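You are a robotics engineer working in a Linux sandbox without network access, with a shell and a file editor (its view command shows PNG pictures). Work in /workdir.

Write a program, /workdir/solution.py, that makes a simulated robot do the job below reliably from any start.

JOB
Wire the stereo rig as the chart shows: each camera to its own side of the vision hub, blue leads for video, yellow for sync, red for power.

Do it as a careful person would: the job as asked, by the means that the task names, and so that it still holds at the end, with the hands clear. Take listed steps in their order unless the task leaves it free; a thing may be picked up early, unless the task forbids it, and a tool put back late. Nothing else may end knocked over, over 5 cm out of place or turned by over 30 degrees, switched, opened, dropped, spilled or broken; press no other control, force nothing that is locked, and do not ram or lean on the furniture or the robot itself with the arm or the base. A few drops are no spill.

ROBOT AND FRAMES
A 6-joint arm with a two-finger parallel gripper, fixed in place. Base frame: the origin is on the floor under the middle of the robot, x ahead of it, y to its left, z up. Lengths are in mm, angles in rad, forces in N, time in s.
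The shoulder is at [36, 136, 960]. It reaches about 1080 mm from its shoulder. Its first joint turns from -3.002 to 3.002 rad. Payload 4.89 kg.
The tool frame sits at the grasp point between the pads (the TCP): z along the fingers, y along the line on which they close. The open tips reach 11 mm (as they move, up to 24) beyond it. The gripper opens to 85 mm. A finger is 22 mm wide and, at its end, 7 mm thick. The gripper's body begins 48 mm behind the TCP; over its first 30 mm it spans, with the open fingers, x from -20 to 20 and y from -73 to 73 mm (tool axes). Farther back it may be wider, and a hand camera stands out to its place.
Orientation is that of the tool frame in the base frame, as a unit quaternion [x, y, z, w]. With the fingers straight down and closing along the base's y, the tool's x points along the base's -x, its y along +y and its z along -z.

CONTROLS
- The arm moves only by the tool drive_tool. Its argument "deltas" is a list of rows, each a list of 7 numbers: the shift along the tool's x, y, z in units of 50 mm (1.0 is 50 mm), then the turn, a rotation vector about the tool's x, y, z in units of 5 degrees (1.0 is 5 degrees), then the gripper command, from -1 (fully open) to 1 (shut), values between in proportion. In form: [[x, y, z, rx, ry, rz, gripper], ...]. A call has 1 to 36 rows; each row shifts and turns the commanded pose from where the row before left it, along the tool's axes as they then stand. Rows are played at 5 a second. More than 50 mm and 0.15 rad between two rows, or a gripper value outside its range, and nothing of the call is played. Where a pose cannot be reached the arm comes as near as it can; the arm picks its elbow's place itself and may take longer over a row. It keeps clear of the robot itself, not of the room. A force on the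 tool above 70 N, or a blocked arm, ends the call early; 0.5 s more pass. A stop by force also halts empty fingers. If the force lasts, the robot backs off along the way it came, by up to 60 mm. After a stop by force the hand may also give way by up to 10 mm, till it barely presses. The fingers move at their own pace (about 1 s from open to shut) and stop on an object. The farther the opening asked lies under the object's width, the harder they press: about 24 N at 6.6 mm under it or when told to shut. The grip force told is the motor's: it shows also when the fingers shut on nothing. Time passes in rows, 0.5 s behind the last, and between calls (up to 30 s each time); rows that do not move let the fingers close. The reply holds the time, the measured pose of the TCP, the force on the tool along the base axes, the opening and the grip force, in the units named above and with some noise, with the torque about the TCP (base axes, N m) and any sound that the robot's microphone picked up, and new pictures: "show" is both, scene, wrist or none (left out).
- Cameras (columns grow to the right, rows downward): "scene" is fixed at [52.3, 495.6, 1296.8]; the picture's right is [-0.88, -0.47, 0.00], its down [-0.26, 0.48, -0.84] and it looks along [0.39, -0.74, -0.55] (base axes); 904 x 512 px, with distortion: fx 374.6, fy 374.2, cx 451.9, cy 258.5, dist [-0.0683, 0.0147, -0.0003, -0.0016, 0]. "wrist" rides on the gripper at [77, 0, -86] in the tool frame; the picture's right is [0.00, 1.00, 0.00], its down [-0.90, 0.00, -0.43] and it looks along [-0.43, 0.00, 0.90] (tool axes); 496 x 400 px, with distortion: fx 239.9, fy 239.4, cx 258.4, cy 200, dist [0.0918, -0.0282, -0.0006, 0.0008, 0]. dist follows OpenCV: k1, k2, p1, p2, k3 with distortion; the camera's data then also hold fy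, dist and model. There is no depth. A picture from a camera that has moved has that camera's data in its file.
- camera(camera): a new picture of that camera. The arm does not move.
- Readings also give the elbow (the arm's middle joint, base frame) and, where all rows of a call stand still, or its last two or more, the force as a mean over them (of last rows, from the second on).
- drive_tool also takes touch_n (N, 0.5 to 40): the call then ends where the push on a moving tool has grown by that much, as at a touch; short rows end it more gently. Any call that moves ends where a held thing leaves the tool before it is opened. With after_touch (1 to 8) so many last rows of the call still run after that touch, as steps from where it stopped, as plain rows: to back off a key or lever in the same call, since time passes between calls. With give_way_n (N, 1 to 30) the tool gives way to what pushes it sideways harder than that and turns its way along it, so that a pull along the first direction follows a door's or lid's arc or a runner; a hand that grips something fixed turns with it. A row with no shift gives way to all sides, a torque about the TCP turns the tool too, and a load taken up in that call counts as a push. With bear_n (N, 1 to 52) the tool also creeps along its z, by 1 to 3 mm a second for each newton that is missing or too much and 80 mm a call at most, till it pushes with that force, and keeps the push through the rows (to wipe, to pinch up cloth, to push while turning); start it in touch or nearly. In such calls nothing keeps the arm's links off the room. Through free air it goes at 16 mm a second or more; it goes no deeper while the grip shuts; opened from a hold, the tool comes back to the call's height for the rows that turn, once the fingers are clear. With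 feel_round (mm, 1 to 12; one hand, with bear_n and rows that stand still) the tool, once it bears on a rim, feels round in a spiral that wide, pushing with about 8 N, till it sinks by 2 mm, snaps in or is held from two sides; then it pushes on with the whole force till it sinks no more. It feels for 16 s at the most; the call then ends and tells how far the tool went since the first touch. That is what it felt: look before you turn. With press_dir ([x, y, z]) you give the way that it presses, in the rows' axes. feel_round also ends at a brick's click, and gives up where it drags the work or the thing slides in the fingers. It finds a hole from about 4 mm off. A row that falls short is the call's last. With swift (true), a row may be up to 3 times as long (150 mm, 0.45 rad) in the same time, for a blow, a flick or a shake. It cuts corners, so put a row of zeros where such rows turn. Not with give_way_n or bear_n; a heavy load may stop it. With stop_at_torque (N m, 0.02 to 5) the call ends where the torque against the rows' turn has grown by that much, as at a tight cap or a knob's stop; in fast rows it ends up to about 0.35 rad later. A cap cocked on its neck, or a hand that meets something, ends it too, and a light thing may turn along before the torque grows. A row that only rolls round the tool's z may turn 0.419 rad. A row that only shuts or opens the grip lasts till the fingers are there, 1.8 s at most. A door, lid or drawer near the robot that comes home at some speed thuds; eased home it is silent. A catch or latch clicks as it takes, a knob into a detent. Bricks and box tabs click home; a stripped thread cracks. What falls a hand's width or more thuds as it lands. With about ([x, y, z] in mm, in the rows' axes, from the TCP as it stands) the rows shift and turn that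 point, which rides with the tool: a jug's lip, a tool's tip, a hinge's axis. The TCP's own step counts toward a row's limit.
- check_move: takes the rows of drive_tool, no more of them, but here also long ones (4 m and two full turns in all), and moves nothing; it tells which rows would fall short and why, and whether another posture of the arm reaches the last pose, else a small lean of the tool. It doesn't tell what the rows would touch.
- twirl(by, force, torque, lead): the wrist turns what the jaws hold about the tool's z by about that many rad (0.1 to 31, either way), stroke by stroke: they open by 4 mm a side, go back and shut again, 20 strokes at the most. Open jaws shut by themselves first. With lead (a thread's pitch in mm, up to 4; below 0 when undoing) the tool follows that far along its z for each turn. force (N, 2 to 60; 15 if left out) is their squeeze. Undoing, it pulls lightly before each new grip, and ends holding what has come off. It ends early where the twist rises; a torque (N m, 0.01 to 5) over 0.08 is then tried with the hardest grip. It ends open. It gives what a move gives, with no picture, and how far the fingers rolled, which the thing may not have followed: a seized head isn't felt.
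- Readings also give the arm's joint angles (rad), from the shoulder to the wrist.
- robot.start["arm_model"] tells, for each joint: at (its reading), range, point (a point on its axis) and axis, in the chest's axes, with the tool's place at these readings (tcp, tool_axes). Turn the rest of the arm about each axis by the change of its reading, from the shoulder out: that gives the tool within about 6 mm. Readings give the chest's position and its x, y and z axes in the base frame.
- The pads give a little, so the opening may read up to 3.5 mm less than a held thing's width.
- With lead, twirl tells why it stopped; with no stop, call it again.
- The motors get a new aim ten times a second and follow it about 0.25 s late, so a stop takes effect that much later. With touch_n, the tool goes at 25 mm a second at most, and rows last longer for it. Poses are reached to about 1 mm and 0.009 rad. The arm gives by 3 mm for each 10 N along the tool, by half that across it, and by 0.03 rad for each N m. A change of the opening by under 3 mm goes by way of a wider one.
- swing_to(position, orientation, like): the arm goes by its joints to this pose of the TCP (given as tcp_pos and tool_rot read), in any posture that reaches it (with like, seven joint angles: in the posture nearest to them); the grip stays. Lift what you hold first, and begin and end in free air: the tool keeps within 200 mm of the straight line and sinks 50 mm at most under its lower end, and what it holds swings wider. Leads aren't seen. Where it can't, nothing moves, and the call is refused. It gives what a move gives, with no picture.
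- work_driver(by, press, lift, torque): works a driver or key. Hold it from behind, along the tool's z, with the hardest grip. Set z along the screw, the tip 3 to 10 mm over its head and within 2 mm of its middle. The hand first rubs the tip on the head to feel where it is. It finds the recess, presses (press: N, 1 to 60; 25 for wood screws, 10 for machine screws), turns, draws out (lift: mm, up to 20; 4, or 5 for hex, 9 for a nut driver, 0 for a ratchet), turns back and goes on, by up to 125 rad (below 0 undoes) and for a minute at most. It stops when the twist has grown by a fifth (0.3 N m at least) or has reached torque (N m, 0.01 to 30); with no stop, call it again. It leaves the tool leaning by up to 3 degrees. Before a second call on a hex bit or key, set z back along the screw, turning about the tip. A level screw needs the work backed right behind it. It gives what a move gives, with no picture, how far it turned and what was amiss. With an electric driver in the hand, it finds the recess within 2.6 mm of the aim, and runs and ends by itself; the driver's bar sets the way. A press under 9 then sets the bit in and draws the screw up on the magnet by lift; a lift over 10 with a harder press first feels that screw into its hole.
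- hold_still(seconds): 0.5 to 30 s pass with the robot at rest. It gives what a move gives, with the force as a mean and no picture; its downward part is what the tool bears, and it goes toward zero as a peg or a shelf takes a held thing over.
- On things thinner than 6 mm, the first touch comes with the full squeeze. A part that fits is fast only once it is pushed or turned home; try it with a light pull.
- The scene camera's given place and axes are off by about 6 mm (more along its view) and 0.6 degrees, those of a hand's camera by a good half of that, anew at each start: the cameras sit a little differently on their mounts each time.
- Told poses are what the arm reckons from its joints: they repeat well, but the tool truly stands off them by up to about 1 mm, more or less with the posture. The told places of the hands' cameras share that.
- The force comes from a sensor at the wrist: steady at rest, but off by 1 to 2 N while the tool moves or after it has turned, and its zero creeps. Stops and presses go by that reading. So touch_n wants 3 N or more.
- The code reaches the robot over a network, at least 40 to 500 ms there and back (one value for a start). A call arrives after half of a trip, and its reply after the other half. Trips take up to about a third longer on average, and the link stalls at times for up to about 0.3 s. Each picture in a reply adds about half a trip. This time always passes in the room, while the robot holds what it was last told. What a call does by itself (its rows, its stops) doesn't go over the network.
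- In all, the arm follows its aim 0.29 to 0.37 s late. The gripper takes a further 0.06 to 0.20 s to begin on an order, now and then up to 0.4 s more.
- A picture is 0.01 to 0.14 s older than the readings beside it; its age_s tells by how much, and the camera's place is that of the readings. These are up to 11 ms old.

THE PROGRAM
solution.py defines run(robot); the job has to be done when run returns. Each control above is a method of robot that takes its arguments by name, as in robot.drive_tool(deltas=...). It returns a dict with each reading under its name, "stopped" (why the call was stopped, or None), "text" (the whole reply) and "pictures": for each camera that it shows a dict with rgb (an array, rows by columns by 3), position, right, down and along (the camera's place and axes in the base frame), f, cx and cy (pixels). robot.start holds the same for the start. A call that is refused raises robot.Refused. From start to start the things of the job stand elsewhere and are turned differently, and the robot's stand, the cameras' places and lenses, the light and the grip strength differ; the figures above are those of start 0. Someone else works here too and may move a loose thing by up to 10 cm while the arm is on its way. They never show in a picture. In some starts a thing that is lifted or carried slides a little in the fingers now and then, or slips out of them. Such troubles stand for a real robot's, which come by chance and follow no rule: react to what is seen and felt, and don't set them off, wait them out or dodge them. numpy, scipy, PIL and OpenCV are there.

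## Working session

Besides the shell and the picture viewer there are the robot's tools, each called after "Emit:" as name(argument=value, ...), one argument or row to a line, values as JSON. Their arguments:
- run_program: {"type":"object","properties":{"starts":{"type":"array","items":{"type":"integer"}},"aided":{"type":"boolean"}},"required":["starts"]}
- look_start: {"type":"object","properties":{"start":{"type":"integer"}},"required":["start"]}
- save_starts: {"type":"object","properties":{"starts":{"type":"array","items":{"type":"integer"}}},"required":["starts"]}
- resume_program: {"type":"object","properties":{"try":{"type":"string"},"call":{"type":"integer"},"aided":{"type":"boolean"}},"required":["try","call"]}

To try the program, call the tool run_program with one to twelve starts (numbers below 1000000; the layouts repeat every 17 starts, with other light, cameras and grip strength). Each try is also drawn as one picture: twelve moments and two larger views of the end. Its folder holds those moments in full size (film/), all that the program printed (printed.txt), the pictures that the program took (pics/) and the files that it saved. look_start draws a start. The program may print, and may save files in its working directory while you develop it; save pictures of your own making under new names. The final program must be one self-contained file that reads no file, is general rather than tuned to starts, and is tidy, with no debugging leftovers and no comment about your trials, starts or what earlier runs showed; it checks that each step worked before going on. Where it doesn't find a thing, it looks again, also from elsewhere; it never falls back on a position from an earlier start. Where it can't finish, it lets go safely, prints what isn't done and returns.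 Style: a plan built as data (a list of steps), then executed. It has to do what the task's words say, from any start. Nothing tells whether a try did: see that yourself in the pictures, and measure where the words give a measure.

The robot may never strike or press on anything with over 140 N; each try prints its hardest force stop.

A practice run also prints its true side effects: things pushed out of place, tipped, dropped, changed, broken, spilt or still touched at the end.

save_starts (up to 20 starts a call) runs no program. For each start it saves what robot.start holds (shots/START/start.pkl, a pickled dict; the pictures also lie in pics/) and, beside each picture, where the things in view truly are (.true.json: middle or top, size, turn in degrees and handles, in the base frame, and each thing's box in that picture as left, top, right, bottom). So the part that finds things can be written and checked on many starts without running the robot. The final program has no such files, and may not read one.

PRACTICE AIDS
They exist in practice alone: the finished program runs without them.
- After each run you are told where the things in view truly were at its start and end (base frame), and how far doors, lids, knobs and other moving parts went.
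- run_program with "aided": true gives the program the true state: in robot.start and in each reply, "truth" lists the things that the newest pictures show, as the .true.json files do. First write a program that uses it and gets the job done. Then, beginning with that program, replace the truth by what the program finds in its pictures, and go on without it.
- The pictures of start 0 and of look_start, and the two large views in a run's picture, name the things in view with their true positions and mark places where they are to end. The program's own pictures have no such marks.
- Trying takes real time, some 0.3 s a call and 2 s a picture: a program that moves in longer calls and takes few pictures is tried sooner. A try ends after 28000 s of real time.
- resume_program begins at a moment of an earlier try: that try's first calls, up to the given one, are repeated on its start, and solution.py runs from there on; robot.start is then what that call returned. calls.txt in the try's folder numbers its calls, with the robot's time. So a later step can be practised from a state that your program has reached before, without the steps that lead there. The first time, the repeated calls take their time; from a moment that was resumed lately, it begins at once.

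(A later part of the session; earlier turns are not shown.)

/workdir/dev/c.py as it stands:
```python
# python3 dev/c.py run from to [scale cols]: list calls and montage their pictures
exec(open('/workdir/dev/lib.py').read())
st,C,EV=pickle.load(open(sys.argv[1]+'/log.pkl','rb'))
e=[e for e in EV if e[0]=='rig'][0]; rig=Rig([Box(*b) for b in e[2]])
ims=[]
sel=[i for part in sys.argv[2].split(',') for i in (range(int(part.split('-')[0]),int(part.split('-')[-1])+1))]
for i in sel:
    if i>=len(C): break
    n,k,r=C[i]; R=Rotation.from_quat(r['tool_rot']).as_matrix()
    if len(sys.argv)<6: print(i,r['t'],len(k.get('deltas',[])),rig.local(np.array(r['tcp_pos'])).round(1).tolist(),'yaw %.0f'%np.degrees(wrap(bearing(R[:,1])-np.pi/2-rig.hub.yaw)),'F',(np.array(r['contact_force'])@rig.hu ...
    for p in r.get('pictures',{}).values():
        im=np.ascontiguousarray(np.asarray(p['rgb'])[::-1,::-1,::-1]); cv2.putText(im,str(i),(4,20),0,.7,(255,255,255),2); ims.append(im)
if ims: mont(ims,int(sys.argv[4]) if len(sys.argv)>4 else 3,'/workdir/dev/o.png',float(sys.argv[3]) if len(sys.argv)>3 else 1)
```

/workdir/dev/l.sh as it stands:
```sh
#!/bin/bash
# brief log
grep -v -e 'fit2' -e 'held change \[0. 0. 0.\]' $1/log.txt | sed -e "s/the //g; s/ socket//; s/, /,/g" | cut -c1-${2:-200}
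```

View /workdir/dev/o.png

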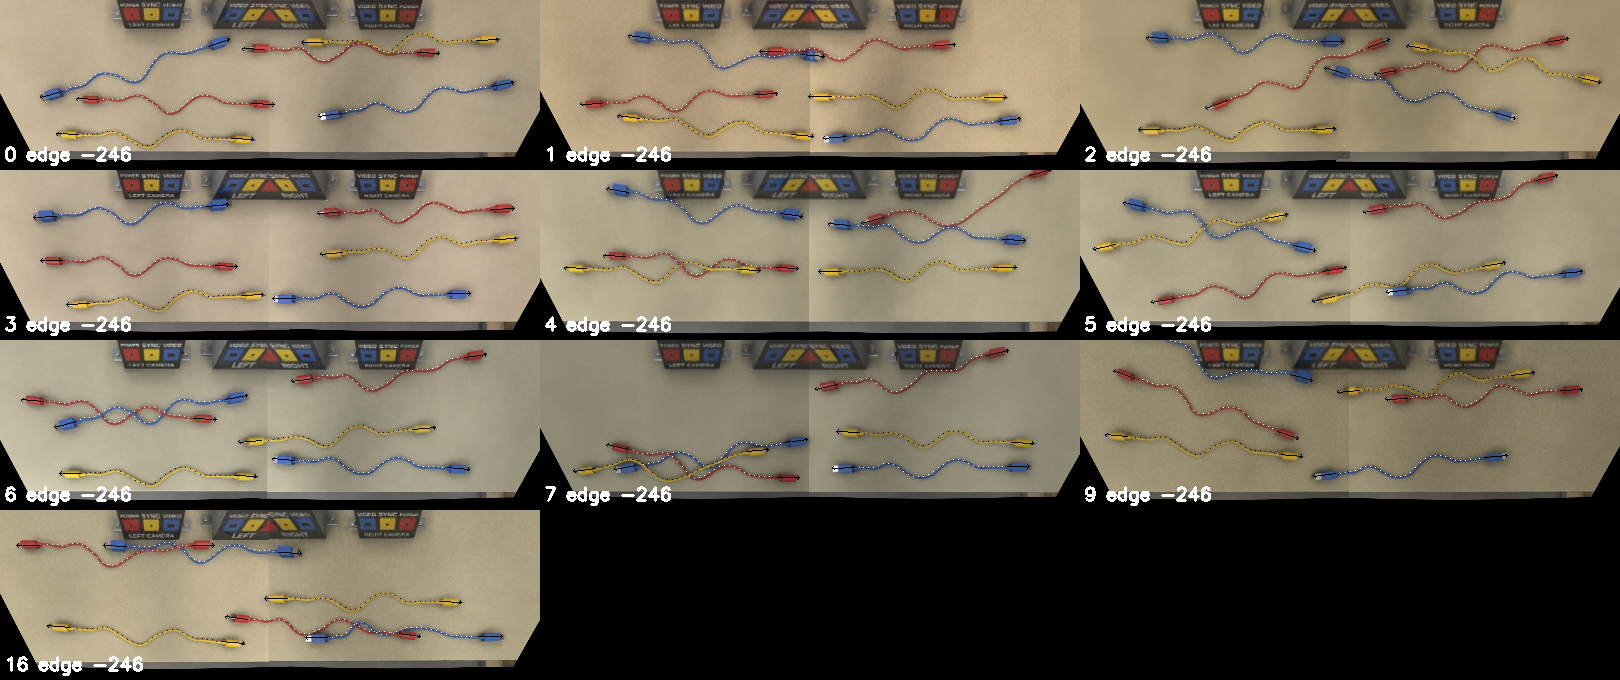

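```bash
cd /workdir && grep -h -c "insert True" runs/00[789]*/log.txt | xargs; grep -e "insert False" -e FEEL runs/00[789]*/log.txt | sed -e 's/runs.//; s/.log.txt//; s/, /,/g' | cut -c1-260; grep "insert" runs/009_start7/log.txt | sed -e 's/, /,/g' | cut -c1-200 | head -8; grep -h " rig " runs/00[789]*/log.txt
```

```text
12 12 11 7 12 12 11 12 12 12
008_start16:[181 474s]   insert True  [-9.0,-0.0,-0.4]!F-0 FEEL[1.0,-0.6,-0.1]!F-1snap [1.0,-0.6,0.1]F-7 [1.0,-0.7,0.0]F-14
009_start2:[187 453s]   insert False  [-8.6,0.6,-0.3]F0 [-2.3,0.0,-2.1]F-15 [-2.2,0.1,-2.1]F-21 [-0.9,0.0,-1.3]F-22
009_start2:[195 465s]   insert False  [-9.4,0.3,-0.0]F-0 [-1.2,0.2,-0.5]F-12 [-0.6,0.2,-0.6]F-16 [0.2,0.1,-0.3]F-18 [0.7,0.1,-0.1]F-21
009_start2:[203 476s]   insert False  [-9.4,0.6,-0.4]F0 [-1.0,0.1,-0.2]F-12 [-0.1,0.1,-0.4]F-14 [0.6,0.3,-0.1]F-16 [1.2,0.2,0.2]F-20
009_start2:[269 637s]   insert True  [-12.3,0.2,-0.1]!F-0 FEEL[-2.2,1.4,2.0]!F-1 [-0.1,1.3,2.1]F-9snap [1.0,1.2,2.1]F-13
009_start3:[35 93s]   insert True  [-10.8,-0.3,-0.5]F-6 FEEL[-3.2,0.4,4.4]!F-1 [-1.9,0.5,4.3]F-18 [0.3,0.2,4.1]F-17snap
009_start4:[36 75s]   insert False  [-9.8,0.6,-0.2]F-1 [-9.5,0.5,-0.6]!F-5 [-9.7,-0.1,-0.6]!F-4 [-9.3,-0.1,-0.4]!F-2 [-9.2,-0.1,-0.2]!F-4
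009_start4:[44 87s]   insert False  [-9.1,0.2,-0.1]F-1 [-9.1,0.1,-0.4]!F-3 [-8.8,0.3,-0.7]!F-3 [-8.7,0.4,-0.4]!F-3 [-8.5,0.3,-0.7]!F-5
009_start4:[52 98s]   insert False  [-9.3,-0.3,-1.1]F-0 [-8.6,0.3,-0.2]!F-3 [-8.2,0.2,-0.6]!F-3 [-8.3,0.5,-1.0]!F-6 [-7.5,0.3,-1.3]!F-2
009_start4:[71 137s]   insert False  [-9.5,0.0,-0.6]F-2 [-9.5,0.1,-0.6]!F-3 [-9.4,0.1,-0.8]!F-4 [-9.3,0.2,-1.0]!F-4 [-9.0,0.1,-1.4]!F-4
009_start4:[79 149s]   insert False  [-9.2,0.1,-1.0]F-1 [-9.1,0.2,-0.7]!F-5 [-8.9,0.2,-1.3]!F-4 [-8.8,0.0,-1.3]!F-3 [-8.6,0.1,-1.3]!F-3
009_start4:[87 161s]   insert False  [-9.4,0.3,0.1]F-1 [-8.9,0.0,-0.2]!F-3 [-8.6,0.2,-0.8]!F-3 [-8.5,0.1,-0.9]!F-3 [-8.3,0.2,-1.2]!F-4
009_start4:[106 202s]   insert False  [-9.3,-0.2,-0.2]F-0 [-9.1,0.2,0.0]!F-2 [-8.7,0.1,-0.2]!F-3 [-8.6,0.3,-0.1]!F-5 [-8.4,0.3,-0.7]!F-4
009_start4:[114 214s]   insert False  [-8.8,0.4,0.5]F1 [-8.1,0.3,0.1]!F-1 [-7.8,0.3,0.1]!F-3 [-7.4,0.1,0.3]!F-3 [-7.2,0.3,0.0]!F-4
009_start4:[122 225s]   insert False  [-8.5,0.2,0.0]F-0 [-7.4,-0.1,-0.4]!F-2 [-7.3,-0.1,0.0]!F-3 [-7.0,-0.0,-0.1]!F-2 [-6.9,-0.1,-0.6]!F-3
009_start4:[141 268s]   insert False  [-10.0,0.3,-0.7]F-0 [-9.4,-0.1,-0.9]!F-2 [-9.2,0.1,-1.2]!F-3 [-8.7,0.3,-1.3]!F-2 [-8.3,0.2,-1.3]!F-3
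009_start4:[149 279s]   insert False  [-8.8,-0.8,1.1]F-0 [-8.4,-0.1,0.5]!F-3 [-8.0,-0.3,0.1]!F-2 [-7.4,-0.1,0.3]!F-0 [-7.2,-0.2,-0.0]!F-3
009_start4:[157 291s]   insert False  [-8.3,-0.5,0.4]F0 [-7.3,0.1,-0.2]!F-3 [-7.2,0.1,-0.4]!F-2 [-7.1,0.1,-0.5]!F-3 [-6.9,0.2,-0.9]!F-3
009_start4:[176 329s]   insert False  [-10.4,0.1,-0.1]F-3 [-10.2,0.2,-0.7]!F-1 [-10.2,0.5,-0.5]!F-5 [-9.9,0.3,-1.1]!F-5 [-9.8,0.2,-1.2]!F-5
009_start4:[184 341s]   insert False  [-9.8,0.3,1.0]!F-1 [-9.7,0.2,0.6]!F-2 [-9.5,-0.1,0.1]!F-3 [-9.2,-0.2,-0.1]!F-2 [-9.1,-0.3,0.0]!F-2
009_start4:[192 352s]   insert False  [-9.3,-0.5,-0.0]F0 [-8.9,-0.3,-0.4]!F-3 [-8.4,-0.1,-0.9]!F-2 [-8.1,-0.1,-0.4]!F-2 [-7.8,0.1,-0.6]!F-3
009_start4:[211 389s]   insert False  [-10.0,-0.0,-0.8]F-3 [-9.9,-0.0,-0.9]!F-4 [-9.9,0.0,-0.9]!F-3 [-9.6,-0.0,-0.8]!F-3 [-9.4,0.2,-1.1]!F-4
009_start4:[219 401s]   insert False  [-9.4,0.1,-0.0]F-2 [-9.3,0.2,-0.2]!F-3 [-8.9,0.1,-0.4]!F-5 [-8.9,0.2,-0.4]!F-5 [-8.9,-0.0,-0.2]!F-3
009_start4:[227 413s]   insert False  [-9.0,0.3,-0.1]F-0 [-8.9,0.2,-0.1]!F-3 [-8.6,0.2,-0.4]!F-2 [-8.4,0.4,-0.3]!F-5 [-8.1,0.4,-0.9]!F-4
009_start7:[110 283s]   insert False  [-10.2,-0.7,-0.7]!F-1 [-10.1,-0.8,-0.7]!F-4 [-10.1,-0.9,-1.1]!F-4 [-10.1,-0.9,-1.5]!F-4 [-10.1,-0.9,-1.3]!F-4
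[22 58s]   insert True  [-5.7,-0.2,0.2]F0 [0.7,1.1,-0.7]F-8 [2.9,1.3,-0.5]F-8snap [3.3,1.3,-0.5]F-11 [3.2,1.3,-0.5]F-16
[45 117s]   insert True  [-6.6,0.9,-0.3]F-3 [1.3,1.3,-0.6]F-8snap [1.6,1.3,-0.5]F-12 [1.6,1.2,-0.5]F-18
[58 150s]   insert True  [-11.2,1.2,-0.5]F-2 [-0.4,1.4,-0.7]F-13snap [-0.3,1.4,-0.7]F-19
[82 212s]   insert True  [-9.7,0.5,-0.1]F-2 [1.2,1.4,-0.8]F-8 [2.5,1.2,-0.6]F-8snap [3.0,1.2,-0.6]F-13 [3.0,1.2,-0.6]F-18
[95 244s]   insert True  [-9.8,0.6,-0.8]F-3 [0.2,0.7,-0.7]F-11snap [0.3,0.7,-0.7]F-17
[110 283s]   insert False  [-10.2,-0.7,-0.7]!F-1 [-10.1,-0.8,-0.7]!F-4 [-10.1,-0.9,-1.1]!F-4 [-10.1,-0.9,-1.5]!F-4 [-10.1,-0.9,-1.3]!F-4
[117 294s]   insert True  [-8.8,0.4,-0.4]F-1 [1.1,1.1,-0.4]F-9snap [2.8,1.1,-0.5]F-10 [2.8,1.0,-0.5]F-15
[130 329s]   insert True  [-11.0,0.9,-0.6]F-2 [0.5,1.2,-0.3]F-9snap [0.6,1.1,-0.3]F-15
[9 24s] rig [779.   99.9 780.5] [ 0.506 -0.259  0.445 -0.003  0.005  0.   ]
[9 26s] rig [830.   49.9 780.5] [-1.996e+00  1.710e+00  2.144e+00 -3.000e-03  3.000e-03 -2.000e-03]
[9 25s] rig [880.7 148.4 783.5] [ 3.500e-02 -2.853e+00  7.846e+00 -0.000e+00  0.000e+00 -3.000e-03]
[9 26s] rig [829.1 100.8 780.8] [ 9.780e-01 -4.523e+00  2.654e+00 -8.000e-03  9.000e-03 -1.000e-03]
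[9 24s] rig [730.1 -50.5 782.1] [-7.750e-01 -1.755e+00 -5.324e+00  1.000e-03  1.200e-02 -4.000e-03]
[9 27s] rig [880.3 100.7 781.5] [ 1.384e+00 -3.140e+00  1.944e+00  3.000e-03 -1.000e-03  7.000e-03]
[9 21s] rig [7.788e+02 3.000e-01 7.812e+02] [ 1.4980e+00  2.1000e-01 -1.0879e+01  0.0000e+00  7.0000e-03  6.0000e-03]
[9 23s] rig [481.  622.7 781. ] [-1.242  2.983  0.068 -0.01  -0.    -0.005]
[9 23s] rig [586.5 587.9 781.2] [ 4.885e+00 -1.656e+00 -1.824e+00 -2.000e-03  1.000e-03 -4.000e-03]
[9 26s] rig [879.7  -1.4 781.3] [ 1.920e-01  6.920e-01  3.283e+00 -3.000e-03 -1.000e-03 -1.000e-03]
```

```bash
cd /workdir && dev/l.sh runs/008_start9 130 | tail -14
```

```text
[89 243s] PLUG y[-77,-33,8]@43 -> hub's right yellow tilt 12 gap 27 mate y[-15,-235,41]@-0
[99 265s]   insert True  [-10.5,-0.4,-0.3]F-1 [0.9,-0.4,-0.4]F-8snap [0.9,-0.4,-0.4]F-13 [0.9,-0.4,-0.4]F-20
[103 275s] PLUG r[-43,-439,8]@-87 -> right camera's red tilt 12 gap 27 mate r[-76,-102,8]@99
[112 298s]   insert True  [-6.5,-0.3,-0.7]F-3 [0.6,-0.6,-0.8]F-10snap [0.7,-0.7,-0.7]F-15
[116 308s] FREE right ['r[-73,-68,8]@34','r[-15,-270,41]@-0']
[116 308s]   pinch [-156. -138.    3.] [ 64. -64.   0.]
[125 334s] PLUG r[-61,-90,8]@37 -> hub's right red tilt 12 gap 27 mate r[-15,-270,41]@-0
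[135 355s]   insert True  [-6.4,-0.8,-0.7]F-2 [1.7,-0.5,-0.5]F-8snap [1.8,-0.5,-0.5]F-12 [1.8,-0.5,-0.5]F-15
[139 366s] PLUG r[-131,127,8]@-111 -> hub's left red tilt 12 gap 27 mate r[-77,454,8]@78
[149 390s]   insert True  [-7.8,0.2,-1.2]F-5 [-0.5,0.0,-1.0]F-14snap [-0.1,0.0,-0.8]F-16 [-0.0,-0.0,-0.9]F-22
[151 395s]   TROUBLE let_go arm did not arrive (None) gap 23.1
[152 395s]   heard pop
[152 397s]   TROUBLE leads arm did not arrive (None) gap 85.2
[153 400s] cpu 16 filled 7
```

```bash
cd /workdir && python3 dev/c.py runs/008_start9 139-153 0.7 4; ls runs/008_start9/film | tail -3
```

```text
139 370.4 16 [-147.3, 82.1, 135.7] yaw -111 F [0.6, 0.7, -0.5] gap 26.7  
140 373.2 6 [-126.6, 138.1, 48.5] yaw -111 F [0.6, 0.4, -0.6] gap 26.7  
141 375.8 6 [-129.0, 132.7, 28.9] yaw -111 F [0.1, 0.3, 0.2] gap 26.7  
142 377.6 1 [-129.0, 132.6, 28.9] yaw -111 F [0.1, 0.2, 0.1] gap 14.7  
143 382.4 18 [-58.1, 21.0, 60.6] yaw 0 F [-0.3, 2.1, 0.6] gap 14.7  
144 384.2 3 [-37.0, 20.7, 60.6] yaw 0 F [-2.1, 2.6, 0.3] gap 14.7  
145 386.2 5 [-30.1, 20.2, 59.3] yaw -0 F [-4.6, 1.5, -1.0] gap 15.3  
146 388.1 4 [-22.7, 20.0, 59.6] yaw 0 F [-14.2, 0.7, 1.6] gap 15.3 snap 
147 389.2 1 [-22.3, 20.0, 59.8] yaw 0 F [-16.1, 0.7, 2.2] gap 15.3  
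148 390.5 1 [-22.1, 20.0, 59.9] yaw 0 F [-22.3, -0.2, 3.3] gap 15.3  
149 392.9 1 [-22.5, 21.2, 59.7] yaw 0 F [-1.3, 3.9, -0.4] gap 21.6  
150 394.6 3 [-26.5, 26.2, 109.7] yaw 1 F [-11.1, 15.9, -19.6] gap 23.1  
151 397.4 9 [-134.5, 219.8, 272.1] yaw -1 F [0.6, -0.0, -0.3] gap 85.2 pop 
152 399.8 6 [-249.7, -0.5, 250.5] yaw 0 F [0.9, 0.2, 0.4] gap 85.2  
09_283s.png
10_333s.png
11_400s.png
```

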